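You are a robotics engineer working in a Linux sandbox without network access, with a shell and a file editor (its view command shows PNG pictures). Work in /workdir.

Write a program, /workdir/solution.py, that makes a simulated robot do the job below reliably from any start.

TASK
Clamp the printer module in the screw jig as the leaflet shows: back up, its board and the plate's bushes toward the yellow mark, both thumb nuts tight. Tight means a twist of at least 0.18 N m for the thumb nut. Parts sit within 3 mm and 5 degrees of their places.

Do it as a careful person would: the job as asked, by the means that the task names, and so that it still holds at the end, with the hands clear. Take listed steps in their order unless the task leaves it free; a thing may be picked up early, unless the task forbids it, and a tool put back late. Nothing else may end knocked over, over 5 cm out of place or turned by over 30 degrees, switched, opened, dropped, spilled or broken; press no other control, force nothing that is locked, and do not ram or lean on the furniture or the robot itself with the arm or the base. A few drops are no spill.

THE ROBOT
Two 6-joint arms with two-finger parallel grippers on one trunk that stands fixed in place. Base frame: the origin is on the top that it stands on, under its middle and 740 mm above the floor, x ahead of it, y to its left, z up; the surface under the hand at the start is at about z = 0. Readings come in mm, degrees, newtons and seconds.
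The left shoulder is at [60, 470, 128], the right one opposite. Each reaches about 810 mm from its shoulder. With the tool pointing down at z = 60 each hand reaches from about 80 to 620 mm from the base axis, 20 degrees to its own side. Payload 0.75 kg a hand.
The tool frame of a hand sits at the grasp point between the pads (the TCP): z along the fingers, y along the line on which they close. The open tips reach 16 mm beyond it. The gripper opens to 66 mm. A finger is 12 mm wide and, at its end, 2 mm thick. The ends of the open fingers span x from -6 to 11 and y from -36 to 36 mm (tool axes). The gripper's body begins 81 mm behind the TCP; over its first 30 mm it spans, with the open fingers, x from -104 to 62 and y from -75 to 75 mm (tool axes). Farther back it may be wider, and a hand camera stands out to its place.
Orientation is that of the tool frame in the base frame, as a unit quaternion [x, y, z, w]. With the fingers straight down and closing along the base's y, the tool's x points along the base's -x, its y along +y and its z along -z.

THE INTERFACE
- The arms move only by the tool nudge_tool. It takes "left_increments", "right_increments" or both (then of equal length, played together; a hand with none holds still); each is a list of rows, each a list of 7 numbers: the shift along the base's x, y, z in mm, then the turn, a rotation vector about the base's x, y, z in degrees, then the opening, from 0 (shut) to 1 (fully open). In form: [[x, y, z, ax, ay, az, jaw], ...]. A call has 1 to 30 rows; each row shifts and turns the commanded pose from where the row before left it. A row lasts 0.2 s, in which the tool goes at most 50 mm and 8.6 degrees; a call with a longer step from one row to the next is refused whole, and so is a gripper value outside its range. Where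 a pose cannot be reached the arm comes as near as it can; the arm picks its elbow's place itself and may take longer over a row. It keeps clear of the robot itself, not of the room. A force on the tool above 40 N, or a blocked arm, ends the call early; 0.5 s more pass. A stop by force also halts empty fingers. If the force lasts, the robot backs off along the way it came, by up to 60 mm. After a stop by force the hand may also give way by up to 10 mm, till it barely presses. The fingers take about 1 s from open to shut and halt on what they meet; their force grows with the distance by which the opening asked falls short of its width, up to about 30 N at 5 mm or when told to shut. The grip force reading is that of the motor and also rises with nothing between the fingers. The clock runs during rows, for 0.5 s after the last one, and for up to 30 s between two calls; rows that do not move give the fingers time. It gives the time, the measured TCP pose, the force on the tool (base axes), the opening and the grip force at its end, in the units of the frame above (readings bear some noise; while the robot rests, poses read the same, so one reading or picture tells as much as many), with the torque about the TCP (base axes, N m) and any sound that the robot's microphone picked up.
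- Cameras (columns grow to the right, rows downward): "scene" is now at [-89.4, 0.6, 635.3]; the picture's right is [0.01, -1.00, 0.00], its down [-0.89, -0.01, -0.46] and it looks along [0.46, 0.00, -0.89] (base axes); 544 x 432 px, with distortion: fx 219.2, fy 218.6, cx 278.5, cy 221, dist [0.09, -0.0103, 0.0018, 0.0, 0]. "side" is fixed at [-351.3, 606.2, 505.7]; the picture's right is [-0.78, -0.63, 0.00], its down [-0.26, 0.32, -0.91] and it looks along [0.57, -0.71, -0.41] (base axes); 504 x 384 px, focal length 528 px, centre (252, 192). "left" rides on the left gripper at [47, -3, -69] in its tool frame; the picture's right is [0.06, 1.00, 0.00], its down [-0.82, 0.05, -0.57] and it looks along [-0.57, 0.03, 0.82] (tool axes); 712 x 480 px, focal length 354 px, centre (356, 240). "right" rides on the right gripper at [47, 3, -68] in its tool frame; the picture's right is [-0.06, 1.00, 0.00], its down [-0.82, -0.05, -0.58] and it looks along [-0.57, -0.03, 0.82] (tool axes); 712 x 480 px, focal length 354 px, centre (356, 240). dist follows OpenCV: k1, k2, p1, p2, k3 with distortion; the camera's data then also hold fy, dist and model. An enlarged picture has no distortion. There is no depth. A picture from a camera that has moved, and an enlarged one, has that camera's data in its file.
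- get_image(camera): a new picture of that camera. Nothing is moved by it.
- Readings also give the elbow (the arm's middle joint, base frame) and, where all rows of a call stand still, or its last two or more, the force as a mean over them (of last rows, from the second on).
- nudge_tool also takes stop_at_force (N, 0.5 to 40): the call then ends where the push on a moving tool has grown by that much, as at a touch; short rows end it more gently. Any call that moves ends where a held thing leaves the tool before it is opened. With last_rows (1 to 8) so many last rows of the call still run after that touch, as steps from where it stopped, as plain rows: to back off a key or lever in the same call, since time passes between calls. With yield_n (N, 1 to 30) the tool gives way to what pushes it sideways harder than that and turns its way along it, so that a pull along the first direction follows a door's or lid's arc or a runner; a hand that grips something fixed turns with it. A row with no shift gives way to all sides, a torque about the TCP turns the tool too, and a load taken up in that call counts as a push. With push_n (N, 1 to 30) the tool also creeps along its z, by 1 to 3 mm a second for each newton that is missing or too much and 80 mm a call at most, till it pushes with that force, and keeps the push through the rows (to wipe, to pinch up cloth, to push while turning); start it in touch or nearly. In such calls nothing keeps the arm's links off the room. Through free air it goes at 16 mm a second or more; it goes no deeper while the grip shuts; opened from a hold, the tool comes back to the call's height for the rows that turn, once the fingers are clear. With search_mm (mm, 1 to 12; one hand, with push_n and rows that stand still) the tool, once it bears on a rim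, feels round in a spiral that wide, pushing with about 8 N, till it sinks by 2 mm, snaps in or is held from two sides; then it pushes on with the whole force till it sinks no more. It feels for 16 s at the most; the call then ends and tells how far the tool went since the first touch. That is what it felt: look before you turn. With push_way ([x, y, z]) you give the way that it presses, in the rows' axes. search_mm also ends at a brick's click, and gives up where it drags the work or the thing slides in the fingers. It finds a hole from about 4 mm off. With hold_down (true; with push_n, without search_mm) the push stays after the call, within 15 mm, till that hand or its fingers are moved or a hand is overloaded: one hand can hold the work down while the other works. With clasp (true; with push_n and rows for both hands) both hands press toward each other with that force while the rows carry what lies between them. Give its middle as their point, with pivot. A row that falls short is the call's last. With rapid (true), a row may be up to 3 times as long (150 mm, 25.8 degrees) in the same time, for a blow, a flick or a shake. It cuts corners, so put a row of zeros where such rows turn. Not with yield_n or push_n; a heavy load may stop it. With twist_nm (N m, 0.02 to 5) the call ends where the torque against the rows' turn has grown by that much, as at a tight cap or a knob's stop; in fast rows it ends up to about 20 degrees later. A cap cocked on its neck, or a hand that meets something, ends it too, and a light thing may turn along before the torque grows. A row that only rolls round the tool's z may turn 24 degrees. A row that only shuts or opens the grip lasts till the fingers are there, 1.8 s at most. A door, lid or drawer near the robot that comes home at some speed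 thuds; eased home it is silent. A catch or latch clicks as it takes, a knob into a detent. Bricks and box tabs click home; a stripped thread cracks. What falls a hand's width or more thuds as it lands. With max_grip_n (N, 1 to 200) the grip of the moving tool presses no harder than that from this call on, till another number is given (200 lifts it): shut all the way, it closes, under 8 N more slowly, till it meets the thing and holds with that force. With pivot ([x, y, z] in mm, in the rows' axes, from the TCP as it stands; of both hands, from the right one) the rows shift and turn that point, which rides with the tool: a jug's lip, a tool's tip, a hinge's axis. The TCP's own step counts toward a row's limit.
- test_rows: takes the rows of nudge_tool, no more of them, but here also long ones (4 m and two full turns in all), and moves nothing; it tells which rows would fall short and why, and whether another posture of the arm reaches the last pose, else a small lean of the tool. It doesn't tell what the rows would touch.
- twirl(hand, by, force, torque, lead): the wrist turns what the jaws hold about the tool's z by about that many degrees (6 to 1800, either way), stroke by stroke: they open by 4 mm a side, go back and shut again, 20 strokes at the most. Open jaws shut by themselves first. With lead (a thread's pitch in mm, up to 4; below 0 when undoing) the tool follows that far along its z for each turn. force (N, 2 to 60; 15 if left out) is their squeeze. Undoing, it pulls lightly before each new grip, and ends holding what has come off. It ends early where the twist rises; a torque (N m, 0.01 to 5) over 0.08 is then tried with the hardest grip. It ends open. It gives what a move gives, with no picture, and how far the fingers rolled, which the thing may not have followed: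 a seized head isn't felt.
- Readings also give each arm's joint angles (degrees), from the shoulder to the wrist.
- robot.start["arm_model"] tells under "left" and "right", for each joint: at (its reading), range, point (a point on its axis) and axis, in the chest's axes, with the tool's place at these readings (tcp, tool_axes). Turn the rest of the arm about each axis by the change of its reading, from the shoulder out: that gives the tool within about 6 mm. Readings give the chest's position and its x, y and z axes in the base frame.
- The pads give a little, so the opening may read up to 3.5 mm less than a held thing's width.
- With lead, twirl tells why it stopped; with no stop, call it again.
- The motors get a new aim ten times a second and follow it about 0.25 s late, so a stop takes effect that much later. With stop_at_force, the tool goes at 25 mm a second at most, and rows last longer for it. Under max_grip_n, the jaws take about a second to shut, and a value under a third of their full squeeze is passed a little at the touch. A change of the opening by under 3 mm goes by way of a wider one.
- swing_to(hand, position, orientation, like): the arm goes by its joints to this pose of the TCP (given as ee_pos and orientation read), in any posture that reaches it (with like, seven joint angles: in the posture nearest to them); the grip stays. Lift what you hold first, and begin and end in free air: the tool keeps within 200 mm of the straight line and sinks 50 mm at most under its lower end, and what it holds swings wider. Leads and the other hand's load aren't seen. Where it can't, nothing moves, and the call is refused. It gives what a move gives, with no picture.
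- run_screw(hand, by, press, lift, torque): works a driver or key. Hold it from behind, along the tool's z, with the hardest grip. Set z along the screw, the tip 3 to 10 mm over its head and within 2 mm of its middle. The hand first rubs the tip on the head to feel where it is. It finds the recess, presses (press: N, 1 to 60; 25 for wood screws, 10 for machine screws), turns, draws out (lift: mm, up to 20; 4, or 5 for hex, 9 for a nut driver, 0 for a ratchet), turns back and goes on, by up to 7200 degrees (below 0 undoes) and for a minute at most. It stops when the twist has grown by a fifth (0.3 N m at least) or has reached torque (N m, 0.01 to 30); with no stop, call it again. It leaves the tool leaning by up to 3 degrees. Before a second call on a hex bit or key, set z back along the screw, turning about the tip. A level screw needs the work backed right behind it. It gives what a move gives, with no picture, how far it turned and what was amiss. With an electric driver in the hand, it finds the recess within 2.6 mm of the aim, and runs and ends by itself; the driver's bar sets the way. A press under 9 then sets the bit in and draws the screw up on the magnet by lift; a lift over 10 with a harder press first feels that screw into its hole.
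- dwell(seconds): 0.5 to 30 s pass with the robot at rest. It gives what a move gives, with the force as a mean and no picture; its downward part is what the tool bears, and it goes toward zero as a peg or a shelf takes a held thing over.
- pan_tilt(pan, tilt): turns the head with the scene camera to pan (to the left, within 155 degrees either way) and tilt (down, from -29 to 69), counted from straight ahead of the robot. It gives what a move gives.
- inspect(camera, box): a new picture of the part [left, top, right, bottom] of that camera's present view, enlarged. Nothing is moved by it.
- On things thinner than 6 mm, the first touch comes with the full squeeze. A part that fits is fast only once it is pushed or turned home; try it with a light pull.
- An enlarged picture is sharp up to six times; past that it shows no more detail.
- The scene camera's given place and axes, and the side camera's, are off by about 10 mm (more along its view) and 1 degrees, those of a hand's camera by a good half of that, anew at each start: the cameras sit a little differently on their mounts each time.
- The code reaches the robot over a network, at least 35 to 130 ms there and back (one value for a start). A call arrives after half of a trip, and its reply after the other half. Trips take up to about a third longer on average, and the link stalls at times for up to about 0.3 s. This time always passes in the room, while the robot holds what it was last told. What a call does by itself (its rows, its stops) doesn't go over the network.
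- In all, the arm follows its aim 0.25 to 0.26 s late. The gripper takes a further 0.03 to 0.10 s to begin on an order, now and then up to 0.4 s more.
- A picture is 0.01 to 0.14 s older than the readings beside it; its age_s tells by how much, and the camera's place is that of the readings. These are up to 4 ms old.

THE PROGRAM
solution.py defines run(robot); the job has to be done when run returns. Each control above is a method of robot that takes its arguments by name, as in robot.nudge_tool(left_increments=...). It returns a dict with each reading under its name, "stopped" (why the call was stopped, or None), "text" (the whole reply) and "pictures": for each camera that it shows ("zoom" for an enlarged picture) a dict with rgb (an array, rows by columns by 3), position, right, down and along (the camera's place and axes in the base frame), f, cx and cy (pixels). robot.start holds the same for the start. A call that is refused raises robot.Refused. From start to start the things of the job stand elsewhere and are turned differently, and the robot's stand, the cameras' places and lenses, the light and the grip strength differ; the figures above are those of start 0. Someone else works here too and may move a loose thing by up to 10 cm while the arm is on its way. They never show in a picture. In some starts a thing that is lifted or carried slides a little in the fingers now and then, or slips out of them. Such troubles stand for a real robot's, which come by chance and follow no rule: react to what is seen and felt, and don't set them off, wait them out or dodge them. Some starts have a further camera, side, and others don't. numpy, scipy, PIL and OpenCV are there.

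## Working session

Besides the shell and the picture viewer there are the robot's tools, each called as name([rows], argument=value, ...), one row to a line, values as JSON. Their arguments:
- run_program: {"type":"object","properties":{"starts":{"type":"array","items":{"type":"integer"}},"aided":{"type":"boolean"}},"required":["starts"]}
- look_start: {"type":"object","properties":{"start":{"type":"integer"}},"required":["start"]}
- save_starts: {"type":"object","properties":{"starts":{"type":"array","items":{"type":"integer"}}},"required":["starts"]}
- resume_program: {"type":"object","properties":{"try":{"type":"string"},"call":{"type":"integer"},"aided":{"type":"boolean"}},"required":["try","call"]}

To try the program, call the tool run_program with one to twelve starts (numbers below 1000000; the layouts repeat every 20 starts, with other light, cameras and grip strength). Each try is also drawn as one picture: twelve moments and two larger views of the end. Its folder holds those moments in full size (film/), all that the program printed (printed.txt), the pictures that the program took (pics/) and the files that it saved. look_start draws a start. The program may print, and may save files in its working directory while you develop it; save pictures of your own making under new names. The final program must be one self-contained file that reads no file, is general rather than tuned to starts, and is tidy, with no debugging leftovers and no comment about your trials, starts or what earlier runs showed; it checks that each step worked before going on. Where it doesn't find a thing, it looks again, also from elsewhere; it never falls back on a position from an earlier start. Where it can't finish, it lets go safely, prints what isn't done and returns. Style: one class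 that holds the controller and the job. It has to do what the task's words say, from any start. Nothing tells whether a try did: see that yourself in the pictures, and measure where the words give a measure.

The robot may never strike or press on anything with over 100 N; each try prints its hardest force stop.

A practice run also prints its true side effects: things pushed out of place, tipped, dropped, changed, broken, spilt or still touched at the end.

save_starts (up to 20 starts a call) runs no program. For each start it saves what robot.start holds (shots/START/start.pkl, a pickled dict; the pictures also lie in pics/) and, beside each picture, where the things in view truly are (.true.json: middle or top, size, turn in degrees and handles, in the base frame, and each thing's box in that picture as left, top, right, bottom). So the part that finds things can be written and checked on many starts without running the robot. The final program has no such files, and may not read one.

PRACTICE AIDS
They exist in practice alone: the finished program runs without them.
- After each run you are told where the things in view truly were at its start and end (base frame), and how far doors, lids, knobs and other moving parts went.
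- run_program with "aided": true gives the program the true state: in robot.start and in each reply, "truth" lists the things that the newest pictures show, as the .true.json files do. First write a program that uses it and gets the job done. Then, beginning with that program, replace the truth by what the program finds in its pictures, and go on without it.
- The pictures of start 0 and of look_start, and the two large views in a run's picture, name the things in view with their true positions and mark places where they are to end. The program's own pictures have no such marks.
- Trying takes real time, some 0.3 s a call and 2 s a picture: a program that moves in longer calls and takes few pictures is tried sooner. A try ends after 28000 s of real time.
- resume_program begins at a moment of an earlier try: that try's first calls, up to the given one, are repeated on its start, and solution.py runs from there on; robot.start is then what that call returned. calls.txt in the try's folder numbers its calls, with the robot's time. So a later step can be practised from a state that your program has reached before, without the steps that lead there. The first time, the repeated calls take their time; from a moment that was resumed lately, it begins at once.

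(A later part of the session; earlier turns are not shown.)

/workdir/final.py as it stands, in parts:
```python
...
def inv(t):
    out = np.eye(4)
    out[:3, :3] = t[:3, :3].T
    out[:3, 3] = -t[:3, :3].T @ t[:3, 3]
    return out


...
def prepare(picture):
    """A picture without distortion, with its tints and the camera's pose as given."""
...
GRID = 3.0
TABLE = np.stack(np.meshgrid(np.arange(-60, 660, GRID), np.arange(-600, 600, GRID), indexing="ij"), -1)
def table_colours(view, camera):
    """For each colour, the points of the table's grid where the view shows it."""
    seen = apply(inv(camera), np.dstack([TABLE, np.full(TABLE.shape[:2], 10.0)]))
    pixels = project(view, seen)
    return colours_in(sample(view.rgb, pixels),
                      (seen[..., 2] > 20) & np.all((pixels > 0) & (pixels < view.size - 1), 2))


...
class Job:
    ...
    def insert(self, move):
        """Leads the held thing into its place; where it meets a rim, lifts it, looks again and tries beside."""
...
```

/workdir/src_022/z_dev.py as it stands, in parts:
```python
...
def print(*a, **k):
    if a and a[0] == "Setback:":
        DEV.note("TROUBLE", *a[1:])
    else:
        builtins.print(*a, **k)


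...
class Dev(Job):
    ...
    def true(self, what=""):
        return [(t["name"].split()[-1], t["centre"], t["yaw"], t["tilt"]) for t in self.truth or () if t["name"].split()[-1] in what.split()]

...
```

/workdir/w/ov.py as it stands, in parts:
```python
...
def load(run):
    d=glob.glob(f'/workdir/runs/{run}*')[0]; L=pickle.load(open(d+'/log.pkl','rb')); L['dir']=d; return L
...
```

run_program(starts=[100,103,105,114,119,157], aided=true)

```text
start 100: the program ran to its end; ended at 426 s after 190 calls; force stops 0; side effects: none; picture: runs/025_start100/film.png
truly, at the start (base frame, mm): module nest middle [175.0, 164.0, 11.0], turned -137.0 degrees; bare printer module middle [300.0, 241.0, 16.0], turned 87.0 degrees; guide plate middle [329.0, -197.0, 11.0], turned -39.0 degrees; thumb nut middle [115.0, -110.0, 8.0], turned 167.0 degrees; thumb nut middle [367.0, -42.0, 8.0], turned 12.0 degrees; screw jig leaflet middle [531.0, 17.0, 133.0], turned -91.0 degrees; solder reel middle [465.0, -410.0, 15.0], turned 130.0 degrees; pink display cloth middle [544.0, 438.0, 20.0]; top case middle [265.0, 500.0, 16.0], turned -88.0 degrees
truly, at the end (base frame, mm): module nest middle [175.0, 164.0, 11.0], turned -137.0 degrees; bare printer module middle [300.0, 241.0, 16.0], turned 87.0 degrees; guide plate middle [329.0, -197.0, 11.0], turned -39.0 degrees; thumb nut middle [115.0, -110.0, 8.0], turned 167.0 degrees; thumb nut middle [128.0, 13.0, 14.0], turned 134.0 degrees; solder reel middle [465.0, -410.0, 15.0], turned 130.0 degrees; top case middle [265.0, 500.0, 16.0], turned -88.0 degrees; pink display cloth middle [544.0, 438.0, 20.0]; solder reel middle [495.0, -500.0, 15.0], turned 90.0 degrees; solder reel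 middle [575.0, -440.0, 15.0], turned 170.0 degrees; printer cover middle [415.0, 610.0, 18.0], turned -86.0 degrees; display middle [315.0, 625.0, 5.0], turned -93.0 degrees; keypad middle [220.0, 625.0, 7.0], turned -85.0 degrees; screw jig leaflet middle [531.0, 17.0, 133.0], turned -91.0 degrees
end 5 [np.float64(0.9999999999631193), np.float64(0.5058875104970971)]
troubles ['no toppling plan', 'the nut 2 is not where it was', 'the nut 2 is not where it was', 'the nut 2 is not where it was', 'the nut 2 is not where it was', 'the nut 2 is not where it was', 'the nut 2 is not where it was']

start 103: the program ran to its end; ended at 255 s after 137 calls; force stops 0; side effects: none; picture: runs/025_start103/film.png
truly, at the start (base frame, mm): module nest middle [124.0, 164.0, 11.0], turned 31.0 degrees; bare printer module middle [308.0, 234.0, 16.0], turned 98.0 degrees; guide plate middle [371.0, -293.0, 11.0], turned -91.0 degrees; thumb nut middle [367.0, -37.0, 8.0], turned 35.0 degrees; thumb nut middle [302.0, -234.0, 8.0], turned -59.0 degrees; screw jig leaflet middle [547.0, 16.0, 133.0], turned -94.0 degrees; solder reel middle [465.0, -410.0, 15.0], turned 130.0 degrees
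truly, at the end (base frame, mm): module nest middle [124.0, 164.0, 11.0], turned 31.0 degrees; bare printer module middle [308.0, 234.0, 16.0], turned 98.0 degrees; guide plate middle [371.0, -293.0, 11.0], turned -91.0 degrees; thumb nut middle [48.0, -125.0, 8.0], turned -177.0 degrees; thumb nut middle [302.0, -234.0, 8.0], turned -59.0 degrees; solder reel middle [465.0, -410.0, 15.0], turned 130.0 degrees; top case middle [265.0, 500.0, 16.0], turned -88.0 degrees; solder reel middle [495.0, -500.0, 15.0], turned 90.0 degrees; pink display cloth middle [544.0, 438.0, 20.0]; solder reel middle [575.0, -440.0, 15.0], turned 170.0 degrees; printer cover middle [415.0, 610.0, 18.0], turned -86.0 degrees; display middle [315.0, 625.0, 5.0], turned -93.0 degrees; keypad middle [220.0, 625.0, 7.0], turned -85.0 degrees; screw jig leaflet middle [547.0, 16.0, 133.0], turned -94.0 degrees
end 1 [np.float64(0.9999999999617453), np.float64(0.9999999999174335)]
troubles ['toppling the right arm was stopped', 'toppling the right arm was stopped']

start 105: the program ran to its end; ended at 384 s after 199 calls; force stops 0; side effects: none; picture: runs/025_start105/film.png
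truly, at the start (base frame, mm): module nest middle [224.0, 147.0, 11.0], turned 37.0 degrees; bare printer module middle [437.0, 139.0, 16.0], turned 76.0 degrees; guide plate middle [419.0, -169.0, 11.0], turned 114.0 degrees; thumb nut middle [444.0, 44.0, 8.0], turned -86.0 degrees; thumb nut middle [322.0, -151.0, 8.0], turned -79.0 degrees; screw jig leaflet middle [617.0, 38.0, 133.0], turned -92.0 degrees; solder reel middle [515.0, -410.0, 15.0], turned 130.0 degrees; top case middle [315.0, 500.0, 16.0], turned -88.0 degrees
truly, at the end (base frame, mm): module nest middle [224.0, 147.0, 11.0], turned 37.0 degrees; bare printer module middle [437.0, 139.0, 16.0], turned 76.0 degrees; guide plate middle [419.0, -169.0, 11.0], turned 114.0 degrees; thumb nut middle [444.0, 44.0, 8.0], turned -86.0 degrees; thumb nut middle [101.0, -97.0, 8.0], turned -28.0 degrees; top case middle [315.0, 500.0, 16.0], turned -88.0 degrees; solder reel middle [515.0, -410.0, 15.0], turned 130.0 degrees; solder reel middle [545.0, -500.0, 15.0], turned 90.0 degrees; pink display cloth middle [594.0, 438.0, 20.0]; display middle [365.0, 625.0, 5.0], turned -93.0 degrees; printer cover middle [465.0, 610.0, 18.0], turned -86.0 degrees; keypad middle [270.0, 625.0, 7.0], turned -85.0 degrees; solder reel middle [625.0, -440.0, 15.0], turned 170.0 degrees; bottom case middle [345.0, 760.0, 25.0], turned -90.0 degrees
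end 2 [np.float64(0.9999999999852967), np.float64(0.9999999999701592)]
troubles []

start 114: the program ran to its end; ended at 359 s after 191 calls; force stops 0; side effects: none; picture: runs/025_start114/film.png
truly, at the start (base frame, mm): module nest middle [257.0, 183.0, 11.0], turned -76.0 degrees; bare printer module middle [413.0, 117.0, 16.0], turned 69.0 degrees; guide plate middle [169.0, -314.0, 11.0], turned 13.0 degrees; thumb nut middle [395.0, -295.0, 8.0], turned -55.0 degrees; thumb nut middle [341.0, -226.0, 8.0], turned 165.0 degrees; solder reel middle [515.0, -510.0, 15.0], turned 130.0 degrees; screw jig leaflet middle [615.0, -57.0, 133.0], turned -89.0 degrees; solder reel middle [545.0, -600.0, 15.0], turned 90.0 degrees; solder reel middle [625.0, -540.0, 15.0], turned 170.0 degrees; top case middle [315.0, 400.0, 16.0], turned -88.0 degrees
truly, at the end (base frame, mm): module nest middle [257.0, 183.0, 11.0], turned -76.0 degrees; bare printer module middle [413.0, 117.0, 16.0], turned 69.0 degrees; guide plate middle [169.0, -314.0, 11.0], turned 13.0 degrees; thumb nut middle [395.0, -295.0, 8.0], turned -55.0 degrees; thumb nut middle [90.0, -101.0, 8.0], turned -176.0 degrees; top case middle [315.0, 400.0, 16.0], turned -88.0 degrees; display middle [365.0, 525.0, 5.0], turned -93.0 degrees; printer cover middle [465.0, 510.0, 18.0], turned -86.0 degrees; keypad middle [270.0, 525.0, 7.0], turned -85.0 degrees; solder reel middle [515.0, -510.0, 15.0], turned 130.0 degrees; pink display cloth middle [594.0, 338.0, 20.0]; bottom case middle [345.0, 660.0, 25.0], turned -90.0 degrees; solder reel middle [545.0, -600.0, 15.0], turned 90.0 degrees; solder reel middle [625.0, -540.0, 15.0], turned 170.0 degrees; terminal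 leaflet middle [638.0, 660.0, 133.0], turned -90.0 degrees; screw jig leaflet middle [615.0, -57.0, 133.0], turned -89.0 degrees
end 2 [np.float64(0.9999999998927558), np.float64(0.9999999998122595)]
troubles []

start 119: the program ran to its end; ended at 184 s after 105 calls; force stops 0; side effects: none; picture: runs/025_start119/film.png
truly, at the start (base frame, mm): module nest middle [94.0, 181.0, 11.0], turned 125.0 degrees; bare printer module middle [243.0, 102.0, 16.0], turned 108.0 degrees; guide plate middle [275.0, -447.0, 11.0], turned 82.0 degrees; thumb nut middle [250.0, -248.0, 8.0], turned -54.0 degrees; thumb nut middle [316.0, -22.0, 8.0], turned 148.0 degrees; printer cover middle [365.0, 510.0, 18.0], turned -86.0 degrees; solder reel middle [415.0, -510.0, 15.0], turned 130.0 degrees; terminal leaflet middle [538.0, 660.0, 133.0], turned -90.0 degrees; pink display cloth middle [494.0, 338.0, 20.0]; display middle [265.0, 525.0, 5.0], turned -93.0 degrees; top case middle [215.0, 400.0, 16.0], turned -88.0 degrees; solder reel middle [525.0, -540.0, 15.0], turned 170.0 degrees; solder reel middle [445.0, -600.0, 15.0], turned 90.0 degrees; keypad middle [170.0, 525.0, 7.0], turned -85.0 degrees; bottom case middle [245.0, 660.0, 25.0], turned -90.0 degrees; screw jig leaflet middle [504.0, -60.0, 133.0], turned -92.0 degrees
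truly, at the end (base frame, mm): module nest middle [94.0, 181.0, 11.0], turned 125.0 degrees; bare printer module middle [243.0, 102.0, 16.0], turned 108.0 degrees; guide plate middle [275.0, -447.0, 11.0], turned 82.0 degrees; thumb nut middle [250.0, -248.0, 8.0], turned -54.0 degrees; thumb nut middle [105.0, -64.0, 8.0], turned 87.0 degrees; top case middle [215.0, 400.0, 16.0], turned -88.0 degrees; printer cover middle [365.0, 510.0, 18.0], turned -86.0 degrees; pink display cloth middle [494.0, 338.0, 20.0]; solder reel middle [415.0, -510.0, 15.0], turned 130.0 degrees; display middle [265.0, 525.0, 5.0], turned -93.0 degrees; keypad middle [170.0, 525.0, 7.0], turned -85.0 degrees; solder reel middle [525.0, -540.0, 15.0], turned 170.0 degrees; solder reel middle [445.0, -600.0, 15.0], turned 90.0 degrees; screw jig leaflet middle [504.0, -60.0, 133.0], turned -92.0 degrees; bottom case middle [245.0, 660.0, 25.0], turned -90.0 degrees; terminal leaflet middle [538.0, 660.0, 133.0], turned -90.0 degrees
end 1 [np.float64(0.9999999999902702), np.float64(0.9999999998845759)]
troubles ['no toppling plan']

start 157: the program ran to its end; ended at 481 s after 193 calls; force stops 0; side effects: none; picture: runs/025_start157/film.png
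truly, at the start (base frame, mm): module nest middle [205.0, 250.0, 11.0], turned -18.0 degrees; bare printer module middle [431.0, 126.0, 16.0], turned 54.0 degrees; guide plate middle [483.0, -328.0, 11.0], turned -104.0 degrees; thumb nut middle [141.0, -125.0, 8.0], turned 167.0 degrees; thumb nut middle [163.0, 33.0, 8.0], turned 12.0 degrees; screw jig leaflet middle [616.0, -8.0, 133.0], turned -94.0 degrees; top case middle [315.0, 450.0, 16.0], turned -88.0 degrees; pink display cloth middle [594.0, 388.0, 20.0]
truly, at the end (base frame, mm): module nest middle [205.0, 250.0, 11.0], turned -18.0 degrees; bare printer module middle [431.0, 126.0, 16.0], turned 54.0 degrees; guide plate middle [483.0, -328.0, 11.0], turned -104.0 degrees; thumb nut middle [141.0, -125.0, 8.0], turned 167.0 degrees; thumb nut middle [100.0, 30.0, 8.0], turned 21.0 degrees; top case middle [315.0, 450.0, 16.0], turned -88.0 degrees; solder reel middle [515.0, -460.0, 15.0], turned 130.0 degrees; display middle [365.0, 575.0, 5.0], turned -93.0 degrees; printer cover middle [465.0, 560.0, 18.0], turned -86.0 degrees; keypad middle [270.0, 575.0, 7.0], turned -85.0 degrees; pink display cloth middle [594.0, 388.0, 20.0]; solder reel middle [545.0, -550.0, 15.0], turned 90.0 degrees; solder reel middle [625.0, -490.0, 15.0], turned 170.0 degrees; bottom case middle [345.0, 710.0, 25.0], turned -90.0 degrees
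end 5 [np.float64(0.9999999999517188), np.float64(0.5410534520225462)]
troubles ['toppling the nut 1 is not where it was', 'toppling the nut 2 is not where it was', 'toppling the nut 2 is not where it was', 'the nut 2 is not where it was', 'the nut 2 is not where it was', 'the nut 2 is not where it was', 'the nut 2 is not where it was', 'the nut 2 is not where it was', 'the nut 2 is not where it was']
```

```bash
cd /workdir && for s in 100 103 105 114 119 157; do echo == $s; grep -E "STOPPED|TROUBLE|TOPPLE|RIGHT|FIND nut.*tilt [1-9]" runs/025_start$s/notes.txt | cut -c1-230; done
```

```text
== 100
[21|23] TOPPLE nut 1 0.0 0.86 left
[70|102] FIND nut 2 True [135.34  11.11   9.46] tilt 60 30 [(1.0, 70), (1.0, 66), (0.91, 67)] 45.8s true [('nut', [115.0, -110.0, 8.0], 167.0, 0), ('nut', [128.0, 13.0, 14.0], 134.0, 90)]
[70|102] TROUBLE no toppling plan
[70|102] TOPPLED
[70|102] RIGHT nut 2 0.22 left [  69. -105.    0.] 1.0 64s
[73|144] TROUBLE the nut 2 is not where it was
[88|152] FIND nut 2 True [135.56  11.12   9.49] tilt 60 30 [(1.0, 84), (0.97, 85), (0.94, 85)] 29.2s true [('nut', [115.0, -110.0, 8.0], 167.0, 0), ('nut', [128.0, 13.0, 14.0], 134.0, 90)]
[88|152] RIGHT nut 2 0.21 left [  69. -105.    0.] 1.0 36s
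[93|196] TROUBLE the nut 2 is not where it was
[110|208] FIND nut 2 True [136.07  10.9    9.04] tilt 60 30 [(1.0, 106), (0.94, 107), (0.92, 107)] 25.2s true [('nut', [115.0, -110.0, 8.0], 167.0, 0), ('nut', [128.0, 13.0, 14.0], 134.0, 90)]
[110|208] RIGHT nut 2 0.21 left [  69. -105.    0.] 1.0 36s
[115|253] TROUBLE the nut 2 is not where it was
[132|265] FIND nut 2 True [135.91  11.14   9.66] tilt 60 30 [(0.96, 128), (0.93, 128), (0.92, 129)] 27.0s true [('nut', [115.0, -110.0, 8.0], 167.0, 0), ('nut', [128.0, 13.0, 14.0], 134.0, 90)]
[132|265] RIGHT nut 2 0.28 left [  69. -105.    0.] 1.0 48s
[137|307] TROUBLE the nut 2 is not where it was
[154|319] FIND nut 2 True [135.96  11.12   9.84] tilt 60 30 [(0.96, 150), (0.92, 151), (0.92, 150)] 17.8s true [('nut', [115.0, -110.0, 8.0], 167.0, 0), ('nut', [128.0, 13.0, 14.0], 134.0, 90)]
[154|319] RIGHT nut 2 0.26 left [  69. -105.    0.] 1.0 22s
[157|360] TROUBLE the nut 2 is not where it was
[172|369] FIND nut 2 True [136.11  11.2    9.64] tilt 60 30 [(0.96, 168), (0.91, 168), (0.9, 169)] 19.5s true [('nut', [115.0, -110.0, 8.0], 167.0, 0), ('nut', [128.0, 13.0, 14.0], 134.0, 90)]
[172|369] RIGHT nut 2 0.26 left [  69. -105.    0.] 1.0 21s
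[175|411] TROUBLE the nut 2 is not where it was
[190|420] FIND nut 2 True [136.14  11.2    9.7 ] tilt 60 30 [(0.96, 186), (0.91, 186), (0.91, 186)] 22.2s true [('nut', [115.0, -110.0, 8.0], 167.0, 0), ('nut', [128.0, 13.0, 14.0], 134.0, 90)]
== 103
[21|23] TOPPLE nut 1 0.0 0.6 left
[65|94] FIND nut 2 True [ 79.46 -93.85  14.38] tilt 88 30 [(1.0, 62), (1.0, 62), (1.0, 62)] 43.5s true [('nut', [82.0, -99.0, 14.0], 135.0, 90), ('nut', [302.0, -234.0, 8.0], -59.0, 0)]
[65|94] TOPPLE nut 2 87.78 1.88 right
[67|123] STOPPED stopped in row 16 (right hand): the arm was blocked (upper arm on something outside); the commanded pose is now the measured one
[67|123] TROUBLE toppling the right arm was stopped
[82|131] FIND nut 2 True [ 79.59 -93.86  14.2 ] tilt 88 30 [(1.0, 79), (1.0, 79), (1.0, 78)] 27.0s true [('nut', [82.0, -99.0, 14.0], 135.0, 90), ('nut', [302.0, -234.0, 8.0], -59.0, 0)]
[82|131] TOPPLE nut 2 87.99 1.87 right
[84|157] STOPPED stopped in row 17 (right hand): the arm was blocked; the commanded pose is now the measured one
[84|157] TROUBLE toppling the right arm was stopped
[99|165] FIND nut 2 True [ 79.64 -93.94  14.24] tilt 88 30 [(0.98, 96), (0.98, 96), (0.97, 95)] 29.4s true [('nut', [82.0, -99.0, 14.0], 135.0, 90), ('nut', [302.0, -234.0, 8.0], -59.0, 0)]
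[99|165] TOPPLED
[99|165] RIGHT nut 2 0.87 right [  45.   -117.      0.64] 0.99 44s
== 105
[21|22] TOPPLE nut 1 0.0 0.36 right
[67|95] FIND nut 2 True [90.64 94.85 13.89] tilt 91 69 [(1.0, 66), (1.0, 66), (1.0, 66)] 104.8s true [('nut', [444.0, 44.0, 8.0], -86.0, 0), ('nut', [103.0, 85.0, 14.0], 41.0, 90)]
[67|95] TOPPLE nut 2 90.87 2.14 left
[109|191] FIND nut 2 True [ 97.15 -91.91  16.1 ] tilt 180 4 [(1.0, 108), (0.9, 109), (0.75, 109)] 3.5s true [('nut', [444.0, 44.0, 8.0], -86.0, 0), ('nut', [102.0, -95.0, 8.0], 150.0, 180)]
[109|191] TOPPLED
[109|191] RIGHT nut 2 1.47 right [84.   93.   15.95] -0.14 52s
[157|284] FIND nut 2 True [88.34 91.28 14.22] tilt 90 69 [(0.98, 156), (0.97, 156), (0.97, 153)] 49.5s true [('nut', [444.0, 44.0, 8.0], -86.0, 0), ('nut', [89.0, 94.0, 14.0], -136.0, 90)]
[157|284] RIGHT nut 2 0.91 left [ 84.   -93.     0.79] 0.99 57s
== 114
[21|22] TOPPLE nut 1 0.0 0.36 right
[63|85] FIND nut 2 True [95.52 97.67 14.15] tilt 91 30 [(1.0, 63), (1.0, 60), (1.0, 59)] 32.4s true [('nut', [395.0, -295.0, 8.0], -55.0, 0), ('nut', [98.0, 82.0, 14.0], -136.0, 90)]
[63|85] TOPPLE nut 2 91.17 1.99 left
[105|170] FIND nut 1 True [ 95.66 -88.65  16.1 ] tilt 180 2 [(0.95, 105), (0.65, 105)] 2.4s true [('nut', [395.0, -295.0, 8.0], -55.0, 0), ('nut', [93.0, -98.0, 8.0], -64.0, 180)]
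[107|170] TOPPLED
[107|170] RIGHT nut 1 1.47 right [84.   93.   15.95] -0.14 74s
[148|257] FIND nut 2 True [85.27 91.13 14.01] tilt 90 30 [(1.0, 148), (1.0, 145), (1.0, 145)] 30.7s true [('nut', [395.0, -295.0, 8.0], -55.0, 0), ('nut', [76.0, 89.0, 14.0], 45.0, 90)]
[148|257] RIGHT nut 2 0.64 left [ 84.   -93.     0.79] 0.99 42s
== 119
[19|17] TOPPLE nut 1 0.0 0.68 right
[58|75] FIND nut 2 True [345.83   4.63  13.29] tilt 89 30 [(1.0, 55), (1.0, 55), (1.0, 55)] 33.2s true [('nut', [250.0, -248.0, 8.0], -54.0, 0), ('nut', [348.0, 9.0, 14.0], -86.0, 90)]
[58|75] TROUBLE no toppling plan
[58|75] TOPPLED
[58|75] RIGHT nut 2 3.63 right [ 99.   -78.     0.67] 0.99 78s
== 157
[21|24] TOPPLE nut 1 0.0 0.43 left
[28|47] TROUBLE toppling the nut 1 is not where it was
[45|60] FIND nut 2 True [312.8  -78.39  50.42] tilt 57 68 [(0.96, 45), (0.96, 41), (0.95, 41)] 49.2s true [('nut', [141.0, -125.0, 8.0], 167.0, 0), ('nut', [100.0, 30.0, 8.0], 21.0, 0)]
[45|60] TOPPLE nut 2 56.85 0.25 right
[49|105] TROUBLE toppling the nut 2 is not where it was
[65|119] FIND nut 2 True [311.5   15.07  49.71] tilt 56 56 [(0.96, 61), (0.95, 61), (0.9, 61)] 98.9s true [('nut', [141.0, -125.0, 8.0], 167.0, 0), ('nut', [100.0, 30.0, 8.0], 21.0, 0)]
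[65|119] TOPPLE nut 2 56.27 0.23 left
[69|166] TROUBLE toppling the nut 2 is not where it was
[85|179] FIND nut 2 True [315.69 -69.65  47.06] tilt 57 56 [(1.0, 81), (1.0, 81), (1.0, 81)] 66.0s true [('nut', [141.0, -125.0, 8.0], 167.0, 0), ('nut', [100.0, 30.0, 8.0], 21.0, 0)]
[85|179] TOPPLED
[85|179] RIGHT nut 2 0.25 right [84. 93.  0.] 1.0 41s
[88|219] TROUBLE the nut 2 is not where it was
[103|228] FIND nut 2 True [314.58 -78.97  49.45] tilt 57 56 [(0.93, 99), (0.91, 99), (0.88, 99)] 77.2s true [('nut', [141.0, -125.0, 8.0], 167.0, 0), ('nut', [100.0, 30.0, 8.0], 21.0, 0)]
[103|228] RIGHT nut 2 0.25 right [84. 93.  0.] 1.0 42s
[106|269] TROUBLE the nut 2 is not where it was
[121|277] FIND nut 2 True [315.19 -78.73  49.43] tilt 57 56 [(1.0, 117), (0.91, 117), (0.91, 117)] 51.4s true [('nut', [141.0, -125.0, 8.0], 167.0, 0), ('nut', [100.0, 30.0, 8.0], 21.0, 0)]
[121|277] RIGHT nut 2 0.25 right [84. 93.  0.] 1.0 28s
[124|318] TROUBLE the nut 2 is not where it was
[139|326] FIND nut 2 True [315.55 -78.77  49.18] tilt 57 56 [(1.0, 135), (0.92, 135), (0.92, 135)] 58.7s true [('nut', [141.0, -125.0, 8.0], 167.0, 0), ('nut', [100.0, 30.0, 8.0], 21.0, 0)]
[139|326] RIGHT nut 2 0.25 right [84. 93.  0.] 1.0 39s
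[142|367] TROUBLE the nut 2 is not where it was
[157|375] FIND nut 2 True [315.29 -76.55  49.77] tilt 57 56 [(0.93, 153), (0.91, 153), (0.9, 153)] 50.6s true [('nut', [141.0, -125.0, 8.0], 167.0, 0), ('nut', [100.0, 30.0, 8.0], 21.0, 0)]
[157|375] RIGHT nut 2 0.25 right [84. 93.  0.] 1.0 28s
[160|416] TROUBLE the nut 2 is not where it was
[175|425] FIND nut 2 True [315.31 -77.94  49.92] tilt 57 56 [(0.92, 171), (0.88, 171), (0.82, 171)] 61.5s true [('nut', [141.0, -125.0, 8.0], 167.0, 0), ('nut', [100.0, 30.0, 8.0], 21.0, 0)]
[175|425] RIGHT nut 2 0.24 right [84. 93.  0.] 1.0 34s
[178|466] TROUBLE the nut 2 is not where it was
[193|474] FIND nut 2 True [315.77 -78.11  49.97] tilt 57 56 [(1.0, 189), (1.0, 189), (0.97, 189)] 63.6s true [('nut', [141.0, -125.0, 8.0], 167.0, 0), ('nut', [100.0, 30.0, 8.0], 21.0, 0)]
```

```bash
cd /workdir && ls runs/025_start157/v0[34]*.jpg; python3 w/mont.py 025_start157 4 380 v035.jpg v036.jpg v037.jpg v038.jpg v039.jpg v040.jpg v041.jpg v042.jpg v043.jpg v044.jpg v045.jpg; awk -F'[][|]' '$2>=65 && $2<=68' runs/025_start103/notes.txt | cut -c1-230; cat w/mont.py
```

```text
runs/025_start157/v036.jpg
runs/025_start157/v037.jpg
runs/025_start157/v038.jpg
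runs/025_start157/v039.jpg
runs/025_start157/v040.jpg
runs/025_start157/v041.jpg
runs/025_start157/v042.jpg
runs/025_start157/v043.jpg
runs/025_start157/v044.jpg
runs/025_start157/v045.jpg
runs/025_start157/v049.jpg
[65|94] FIND nut 2 True [ 79.46 -93.85  14.38] tilt 88 30 [(1.0, 62), (1.0, 62), (1.0, 62)] 43.5s true [('nut', [82.0, -99.0, 14.0], 135.0, 90), ('nut', [302.0, -234.0, 8.0], -59.0, 0)]
[65|94] TOPPLE nut 2 87.78 1.88 right
[67|123] STOPPED stopped in row 16 (right hand): the arm was blocked (upper arm on something outside); the commanded pose is now the measured one
[67|123] nudge_tool ['the right upper arm leant on something, up to 37 N', 'hardest press of base, trunk or arm so far: 37 N']
[67|123] TROUBLE toppling the right arm was stopped
[68|124] nudge_tool ['the right upper arm leant on something, up to 7 N', 'hardest press of base, trunk or arm so far: 37 N']
import sys,cv2,numpy as np,glob
def mont(files,out,cols=3,w=640):
    ims=[]
    for f in files:
        im=cv2.imread(f) if isinstance(f,str) else f
        im=cv2.resize(im,(w,int(im.shape[0]*w/im.shape[1])),interpolation=cv2.INTER_AREA if w<im.shape[1] else cv2.INTER_CUBIC)
        if isinstance(f,str): cv2.putText(im,f.split('/')[-1][:-4],(4,16),0,0.55,(255,0,255),2)
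        ims.append(im)
    h=max(i.shape[0] for i in ims)
    ims=[np.pad(i,((0,h-i.shape[0]),(0,0),(0,0))) for i in ims]
    while len(ims)%cols: ims.append(np.zeros_like(ims[0]))
    cv2.imwrite(out,np.vstack([np.hstack(ims[r:r+cols]) for r in range(0,len(ims),cols)]))
if __name__=='__main__':
    run=glob.glob('runs/%s*'%sys.argv[1])[0]; cols=int(sys.argv[2]); w=int(sys.argv[3])
    fs=[]
    for a in sys.argv[4:]:
        g=sorted(glob.glob(f'{run}/pics/{int(a):03d}_*.png')) if a.isdigit() else sorted(glob.glob(f'{run}/{a}'))
        fs+=g
    mont(fs,'w/m.png',cols,w)
```

View /workdir/w/m.png

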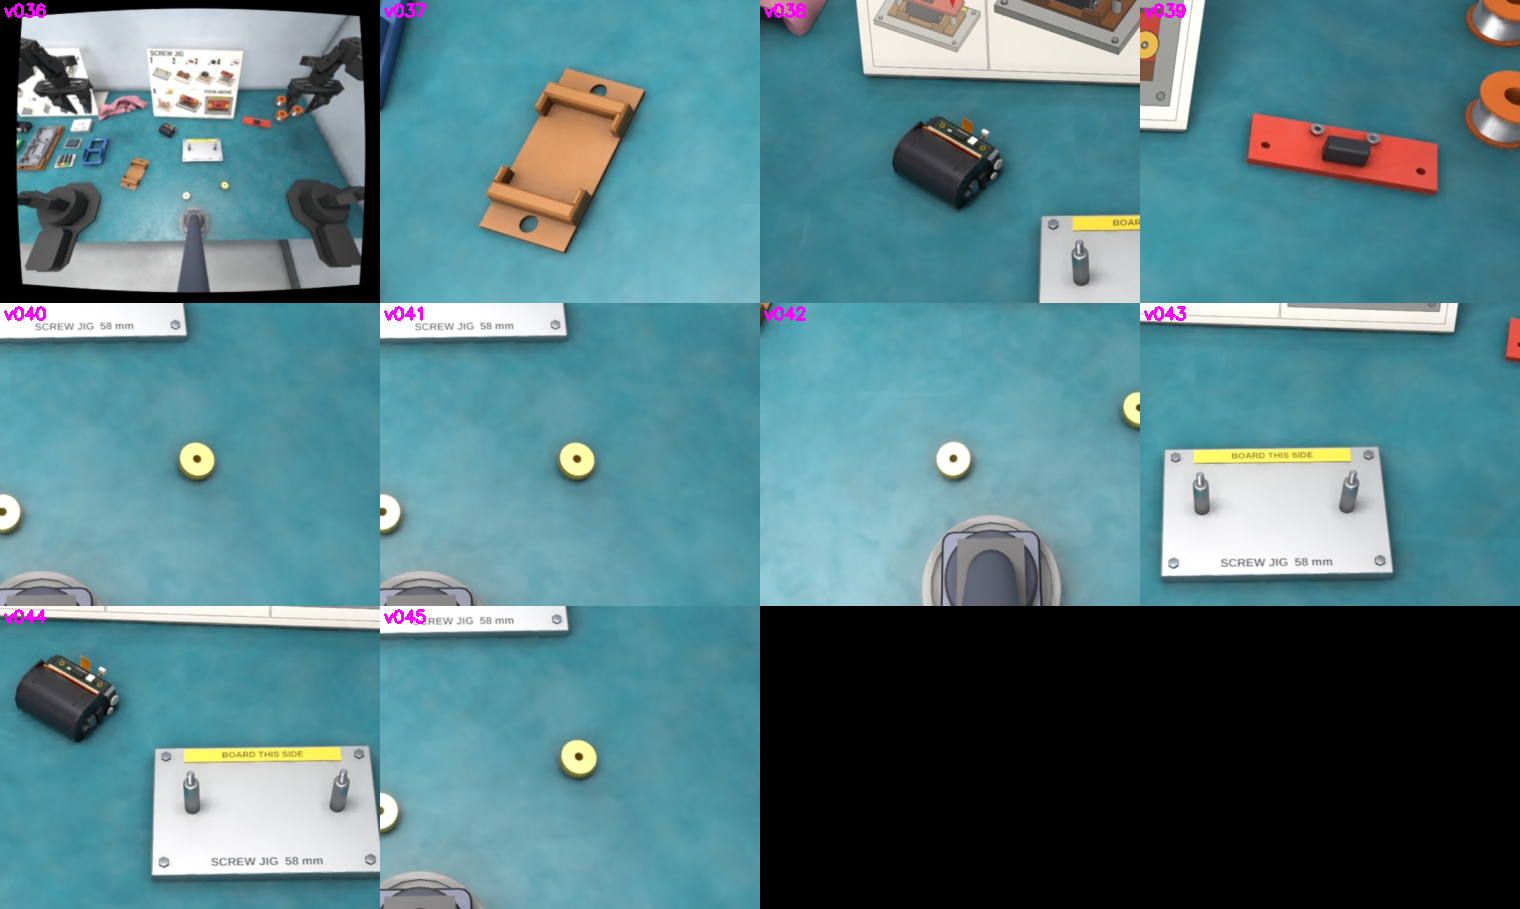

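```bash
cd /workdir && cat w/ov.py; python3 - <<'E'
import pickle,numpy as np,solution
np.set_printoptions(precision=2,suppress=True)
F=pickle.load(open('runs/025_start157/log.pkl','rb'))['fits']
for f in F:
    if 40<=f['n']<=45 and f['name']=='nut 2' and f['seen'].support>0.6:
        at=np.linalg.inv(f['frames'][None])@f['seen'].at
        print(f['n'],round(f['seen'].support,2),f['seen'].count,round(f['seen'].surprise,1),at[:3,3],round(np.degrees(np.arccos(min(1,at[2,2])))))
E
```

```text
"""usage: ov.py RUN cols width n:name ...   (refit=1 to refit with the present code)"""
import sys,pickle,glob,os; sys.path.insert(0,'.'); sys.path.insert(0,'w')
import solution as S, numpy as np, cv2
from types import SimpleNamespace as N
from mont import mont
def load(run):
    d=glob.glob(f'/workdir/runs/{run}*')[0]; L=pickle.load(open(d+'/log.pkl','rb')); L['dir']=d; return L
def view(L,f):
    rgb=cv2.imread('%s/v%03d.jpg'%(L['dir'],f['n']))[...,::-1].astype(np.float32)
    return N(rgb=rgb,tints=S.tint(rgb),f=f['f'],centre=f['centre'],size=np.array(rgb.shape[1::-1]),given=f['given'])
def model(f,name): return S.fingers(f['widths'][name]) if name in S.HANDS else S.KINDS[name.split()[0]].model
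def others(f,rides=True):
    fr=f['frames']; rest=lambda o: rides and o not in S.HANDS and f['parent'][o] not in S.HANDS and f['camera']!='scene camera'
    return [(model(f,o),S.inv(fr[f['name']])@fr[o],True) if rest(o) and rest(f['name']) else (model(f,o),fr[o],False) for o in S.HANDS+('jig',)+S.LOOSE if o!=f['name'] and o in fr and (f['camera']==o+' camera' or o not in S.HANDS and np.linalg.norm(fr[o][:3,3]-fr[f['name']][:3,3])<200)]
def draw(v,r,crop=True,txt='',m=None,o=()):
    if m is not None:
        r.line=S.outline(v,m,r.at,o)
        if len(r.line.points): t,r.found=S.borders(v,r.line,r.at,2.5); r.miss=np.linalg.norm(t-S.project(v,S.apply(r.at,r.line.points)),axis=1)
        else: del r.line
    k=3; im=cv2.resize(np.ascontiguousarray(v.rgb[...,::-1]).astype(np.uint8),None,fx=k,fy=k,interpolation=cv2.INTER_CUBIC)
    if hasattr(r,'line'):
        px=S.project(v,S.apply(r.at,r.line.points))
        for p,ok in zip(px,r.found&(np.abs(r.miss)<1.5)): cv2.circle(im,tuple(np.round(((p+0.5)*k-0.5)*16).astype(int).tolist()),30,(0,255,0) if ok else (255,0,255),-1,cv2.LINE_AA,4)
        if crop:
            c=(px.max(0)+px.min(0))/2*k; h=max(np.ptp(px[:,0])*0.75,np.ptp(px[:,1]))*k*0.6+30; h=min(h,240*k)
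            im=cv2.getRectSubPix(im,(int(h*2.66),int(h*2)),tuple(np.clip(c,(h*1.33,h),np.array(im.shape[1::-1])-(h*1.33,h))))
    im=cv2.resize(im,(800,int(800*im.shape[0]/im.shape[1])),interpolation=cv2.INTER_AREA); cv2.putText(im,txt,(5,22),0,0.8,(255,0,255),2)
    return im
if __name__=='__main__':
    L=load(sys.argv[1]); ims=[]
    for a in sys.argv[4:]:
        n,name=a.split(':'); f=max([f for f in L['fits'] if f['n']==int(n) and f['name'].startswith(name)],key=lambda f:f['seen'].support); v=view(L,f); r=f['seen']
        if os.environ.get('refit'):
            m=model(f,f['name']); r=S.fit(v,m,f['guess'],f['doubt']+S.spread(.6,.5),others(f))
        ims.append(draw(v,r,txt='%s %.2f'%(a,r.support),m=model(f,f['name']),o=others(f)))
    mont(ims,'w/m.png',int(sys.argv[2]),int(sys.argv[3]))
41 0.96 25 0.1 [ 127.85 -122.83   -0.01] 0
45 0.96 24 0.0 [ 127.84 -122.89   -0.02] 0
41 0.84 27 0.2 [ 130.76 -122.59    1.49] 15
41 0.79 23 0.2 [ 130.65 -122.75    1.15] 14
41 0.81 26 0.2 [ 130.85 -122.75    1.49] 15
41 0.83 25 0.2 [ 130.57 -122.69    1.55] 14
41 0.73 22 0.2 [ 130.62 -122.82    1.01] 14
41 0.82 23 0.2 [ 130.55 -122.61    1.29] 14
41 0.88 29 0.1 [ 130.88 -122.64    1.3 ] 15
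41 0.9 18 0.1 [ 128.25 -122.85   -0.28] 1
41 0.95 20 0.2 [ 128.32 -122.82   -0.35] 1
43 0.68 13 0.4 [313.74 -77.97  49.56] 58
43 0.75 15 0.5 [314.6  -78.9   48.37] 58
43 0.83 19 0.5 [313.01 -78.52  50.43] 57
43 0.77 17 0.4 [312.96 -78.12  49.79] 57
43 0.78 18 0.5 [312.91 -78.48  50.64] 57
44 0.78 18 0.5 [311.45  14.95  49.52] 56
44 0.62 8 0.2 [311.63  15.2   50.08] 60
44 0.75 15 0.3 [311.74  15.17  50.03] 58
45 0.88 29 0.3 [ 130.76 -122.85    1.48] 15
45 0.86 25 0.4 [ 130.67 -123.16    1.13] 15
45 0.85 29 0.2 [ 130.71 -122.67    1.69] 15
45 0.81 26 0.3 [ 130.55 -122.92    1.  ] 14
45 0.79 23 0.4 [ 130.62 -123.22    0.9 ] 14
45 0.81 26 0.3 [ 130.69 -122.95    1.21] 15
45 0.81 25 0.2 [ 130.89 -122.7     1.42] 16
45 0.84 21 0.1 [ 130.67 -122.71    1.2 ] 15
45 0.91 30 0.2 [ 130.36 -123.49    1.25] 14
45 0.84 27 0.2 [ 130.41 -123.4     1.26] 14
```

```bash
cd /workdir && python3 - <<'E'
import pickle,glob,numpy as np,solution
np.set_printoptions(precision=1,suppress=True)
L=pickle.load(open('runs/025_start103/log.pkl','rb'))['log']
for e in L:
    if e['n'] in (66,67,68,84): r=e['r']; print(e['n'],r['right_ee_pos'],r['right_joint angles'],r['right_elbow'])
lo=[]
for f in sorted(glob.glob('runs/01[78]*/log.pkl')+glob.glob('runs/02*/log.pkl')):
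    L=pickle.load(open(f,'rb'))['log']
    m=min((e['r'][h+'_joint angles'][1],h,e['n'],e['r'][h+'_elbow'],e['r'][h+'_ee_pos']) for e in L for h in ('left','right') if h+'_elbow' in e['r'])
    lo.append((m,f))
for m,f in sorted(lo)[:16]: print(f,m)
E
grep -l "leant" runs/*/notes.txt; ls runs/025_start103/film; python3 w/mont.py 025_start103 2 700 film/05* film/06*
```

```text
66 [339.7, -370.5, 236.6] [19.5, -12.1, 0.0, 101.6, 0.1, 90.1, 19.5] [53.4, -471.4, 433.9]
67 [246.2, -295.2, 207.3] [53.4, -21.8, 0.0, 117.0, -13.2, 82.5, -12.7] [27.4, -514.8, 428.3]
68 [246.0, -295.4, 207.6] [53.4, -21.8, 0.0, 116.9, -13.2, 82.6, -12.7] [24.9, -515.3, 427.3]
84 [238.3, -288.2, 204.9] [56.6, -21.6, 0.0, 117.4, -14.3, 82.6, -14.9] [30.0, -516.2, 430.1]
runs/017_start34/log.pkl (-36.9, 'right', 132, [-34.7, -560.6, 404.7], [171.7, -351.8, 156.6])
runs/022_start114/log.pkl (-36.4, 'right', 202, [-33.9, -562.3, 404.3], [173.9, -352.7, 151.4])
runs/022_start119/log.pkl (-34.5, 'right', 112, [-57.4, -483.1, 410.5], [233.8, -449.3, 156.8])
runs/018_start46/log.pkl (-34.2, 'left', 101, [13.2, 576.9, 409.2], [124.7, 307.4, 156.1])
runs/017_start39/log.pkl (-30.9, 'right', 139, [-43.2, -482.9, 417.0], [249.8, -446.5, 156.5])
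runs/017_start27/log.pkl (-29.9, 'left', 44, [11.8, 557.8, 420.6], [141.4, 296.1, 158.0])
runs/022_start138/log.pkl (-28.2, 'left', 23, [-22.6, 504.0, 417.2], [233.7, 378.0, 158.2])
runs/018_start38/log.pkl (-25.7, 'left', 23, [-12.7, 494.2, 422.7], [250.6, 391.3, 160.2])
runs/018_start53/log.pkl (-25.5, 'left', 23, [-0.7, 517.4, 423.3], [216.5, 350.2, 157.5])
runs/018_start29/log.pkl (-22.3, 'right', 141, [11.6, -499.0, 427.7], [250.4, -331.4, 156.7])
runs/017_start26/log.pkl (-21.9, 'left', 299, [41.3, 524.0, 429.7], [133.7, 250.6, 150.6])
runs/025_start103/log.pkl (-21.8, 'right', 67, [27.4, -514.8, 428.3], [246.2, -295.2, 207.3])
runs/025_start105/log.pkl (-20.2, 'left', 69, [63.0, 518.2, 431.7], [127.9, 194.7, 172.4])
runs/022_start136/log.pkl (-19.3, 'right', 1, [17.9, -481.8, 429.4], [296.7, -403.3, 305.1])
runs/025_start114/log.pkl (-18.6, 'left', 65, [64.4, 509.5, 431.0], [120.0, 186.5, 169.3])
runs/022_start103/log.pkl (-18.5, 'left', 96, [44.7, 508.8, 430.4], [152.2, 236.4, 156.8])
runs/025_start103/notes.txt
00_0s.png
01_9s.png
02_37s.png
03_49s.png
04_70s.png
05_81s.png
06_99s.png
07_126s.png
08_164s.png
09_202s.png
10_240s.png
11_255s.png
```

View /workdir/w/m.png

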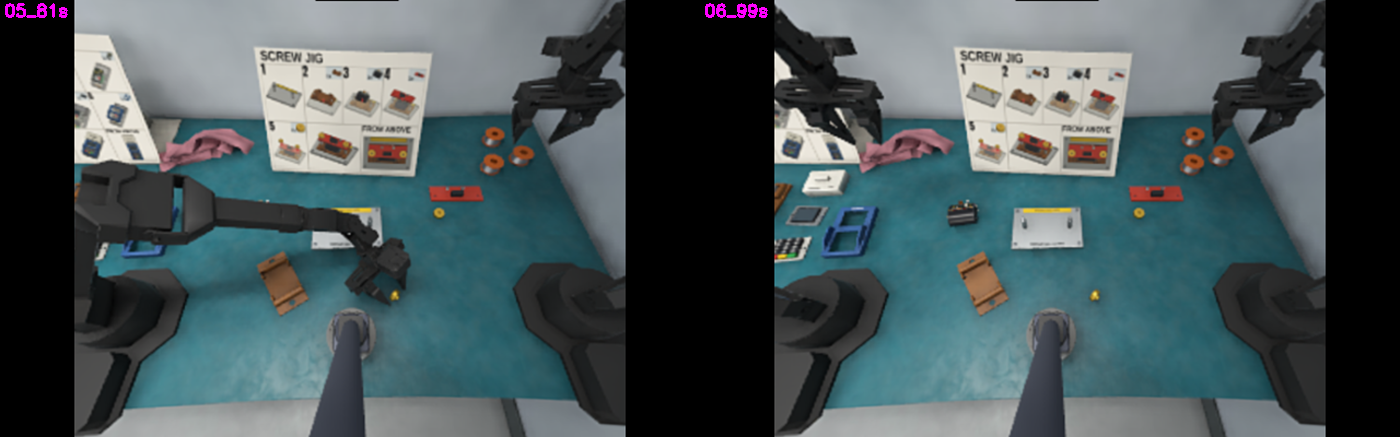

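```bash
cd /workdir && cat > w/wall.py <<'E'
import pickle,sys,glob,json
sys.path.insert(0,'/workdir')
import numpy as np
np.set_printoptions(precision=0,suppress=True,linewidth=200)
import final as S
from final import *
S.TABLE=np.stack(np.meshgrid(np.arange(-60, 660, GRID), np.arange(-900, 900, GRID), indexing="ij"), -1)
for s in range(100,140):
    st=pickle.load(open(f'shots/{s}/start.pkl','rb'))
    v=prepare(st['pictures']['scene'])
    m=table_colours(v,v.given)['mat']
    ys=S.TABLE[0,:,1]
    out=[]
    for x in (200,260,320,380,440):
        row=m[int((x+60)/3)-5:int((x+60)/3)+5].mean(0)>0.5
        out.append((int(ys[row].min()),int(ys[row].max())))
    col=m.mean(0)
    t=json.load(open(glob.glob(f'shots/{s}/pics/*scene.true.json')[0]))
    t=t if isinstance(t,list) else t.get('things',t)
    reel=[k['centre'][:2] for k in t if 'reel' in k['name']]
    print(s,out,ys[col>0.15].min(),ys[col>0.15].max(),reel[:1])
E
python3 w/wall.py
```

```text
100 [(-585, 666), (-621, 693), (-639, 795), (-654, 885), (-669, 891)] -681.0 861.0 [[465.0, -410.0]]
101 [(-666, 615), (-666, 591), (-669, 591), (-669, 591), (-669, 561)] -669.0 591.0 [[515.0, -510.0]]
102 [(-573, 651), (-600, 675), (-615, 675), (-630, 864), (-645, 768)] -672.0 756.0 [[465.0, -410.0]]
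103 [(-651, 585), (-681, 651), (-708, 657), (-735, 690), (-759, 582)] -807.0 645.0 [[465.0, -410.0]]
104 [(-705, 897), (-741, 870), (-771, 852), (-807, 897), (-837, 897)] -897.0 897.0 []
105 [(-597, 696), (-621, 678), (-645, 804), (-666, 825), (-690, 780)] -723.0 777.0 [[515.0, -410.0]]
106 [(-612, 819), (-609, 873), (-606, 897), (-624, 897), (-603, 897)] -609.0 897.0 []
107 [(-621, 897), (-618, 897), (-618, 651), (-618, 651), (-618, 657)] -621.0 897.0 [[515.0, -410.0]]
108 [(-786, 624), (-900, 651), (-900, 660), (-900, 669), (-900, 609)] -900.0 660.0 []
109 [(-729, 741), (-843, 675), (-900, 675), (-900, 837), (-900, 870)] -900.0 861.0 [[515.0, -410.0]]
110 [(-672, 678), (-735, 678), (-723, 846), (-624, 675), (-612, 804)] -726.0 816.0 [[515.0, -410.0]]
111 [(-597, 699), (-627, 699), (-651, 750), (-678, 783), (-681, 804)] -678.0 846.0 [[515.0, -410.0]]
112 [(-642, 606), (-642, 783), (-687, 795), (-708, 840), (-723, 801)] -711.0 807.0 [[465.0, -460.0]]
113 [(-591, 666), (-585, 726), (-615, 753), (-633, 792), (-648, 804)] -642.0 747.0 []
114 [(-666, 588), (-666, 606), (-666, 543), (-666, 498), (-675, 471)] -666.0 591.0 [[515.0, -510.0]]
115 [(-684, 705), (-777, 606), (-867, 756), (-900, 606), (-840, 489)] -849.0 663.0 []
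116 [(-879, 519), (-900, 525), (-900, 570), (-900, 501), (-900, 570)] -900.0 540.0 [[465.0, -460.0]]
117 [(-630, 648), (-630, 606), (-630, 603), (-630, 603), (-630, 603)] -630.0 648.0 [[515.0, -460.0]]
118 [(-450, 819), (-459, 876), (-465, 873), (-471, 897), (-477, 888)] -477.0 897.0 [[515.0, -410.0]]
119 [(-840, 594), (-885, 594), (-900, 732), (-900, 774), (-900, 318)] -900.0 744.0 [[415.0, -510.0]]
120 [(-576, 678), (-570, 675), (-603, 837), (-624, 873), (-642, 891)] -669.0 861.0 [[465.0, -410.0]]
121 [(-768, 687), (-807, 702), (-846, 744), (-882, 777), (-900, 681)] -900.0 705.0 [[515.0, -510.0]]
122 [(-672, 864), (-690, 690), (-705, 891), (-720, 876), (-738, 831)] -765.0 870.0 [[465.0, -410.0]]
123 [(-672, 546), (-756, 648), (-657, 648), (-648, 654), (-651, 528)] -666.0 651.0 [[465.0, -410.0]]
124 [(-675, 618), (-720, 582), (-711, 582), (-708, 552), (-726, 456)] -720.0 585.0 []
125 [(-582, 687), (-627, 681), (-657, 729), (-687, 729), (-717, 774)] -768.0 771.0 [[515.0, -410.0]]
126 [(-900, 606), (-900, 606), (-663, 606), (-621, 750), (-624, 777)] -900.0 765.0 []
127 [(-570, 714), (-573, 708), (-573, 708), (-573, 711), (-573, 714)] -573.0 717.0 [[515.0, -410.0]]
128 [(-843, 579), (-882, 534), (-900, 543), (-900, 531), (-900, 516)] -900.0 570.0 [[515.0, -460.0]]
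129 [(-564, 612), (-564, 582), (-564, 642), (-561, 642), (-561, 564)] -567.0 618.0 [[515.0, -410.0]]
130 [(-522, 897), (-546, 849), (-570, 897), (-594, 852), (-588, 840)] -648.0 885.0 [[515.0, -410.0]]
131 [(-624, 690), (-654, 897), (-669, 858), (-603, 897), (-564, 870)] -651.0 897.0 [[515.0, -410.0]]
132 [(-711, 636), (-678, 636), (-726, 633), (-615, 633), (-573, 768)] -696.0 636.0 [[465.0, -460.0]]
133 [(-750, 768), (-780, 870), (-810, 897), (-840, 897), (-546, 897)] -732.0 897.0 [[415.0, -410.0]]
134 [(-732, 552), (-711, 486), (-651, 582), (-651, 483), (-699, 462)] -711.0 540.0 [[515.0, -510.0]]
135 [(-687, 675), (-642, 645), (-645, 645), (-642, 783), (-687, 642)] -687.0 699.0 [[515.0, -460.0]]
136 [(-900, 504), (-900, 510), (-900, 513), (-900, 402), (-900, 381)] -900.0 510.0 [[465.0, -460.0]]
137 [(-816, 639), (-876, 651), (-900, 651), (-900, 714), (-900, 648)] -900.0 651.0 [[515.0, -460.0]]
138 [(-498, 867), (-504, 885), (-513, 897), (-519, 897), (-525, 897)] -528.0 897.0 []
139 [(-783, 477), (-819, 564), (-855, 573), (-888, 579), (-900, 585)] -900.0 573.0 [[415.0, -510.0]]
```

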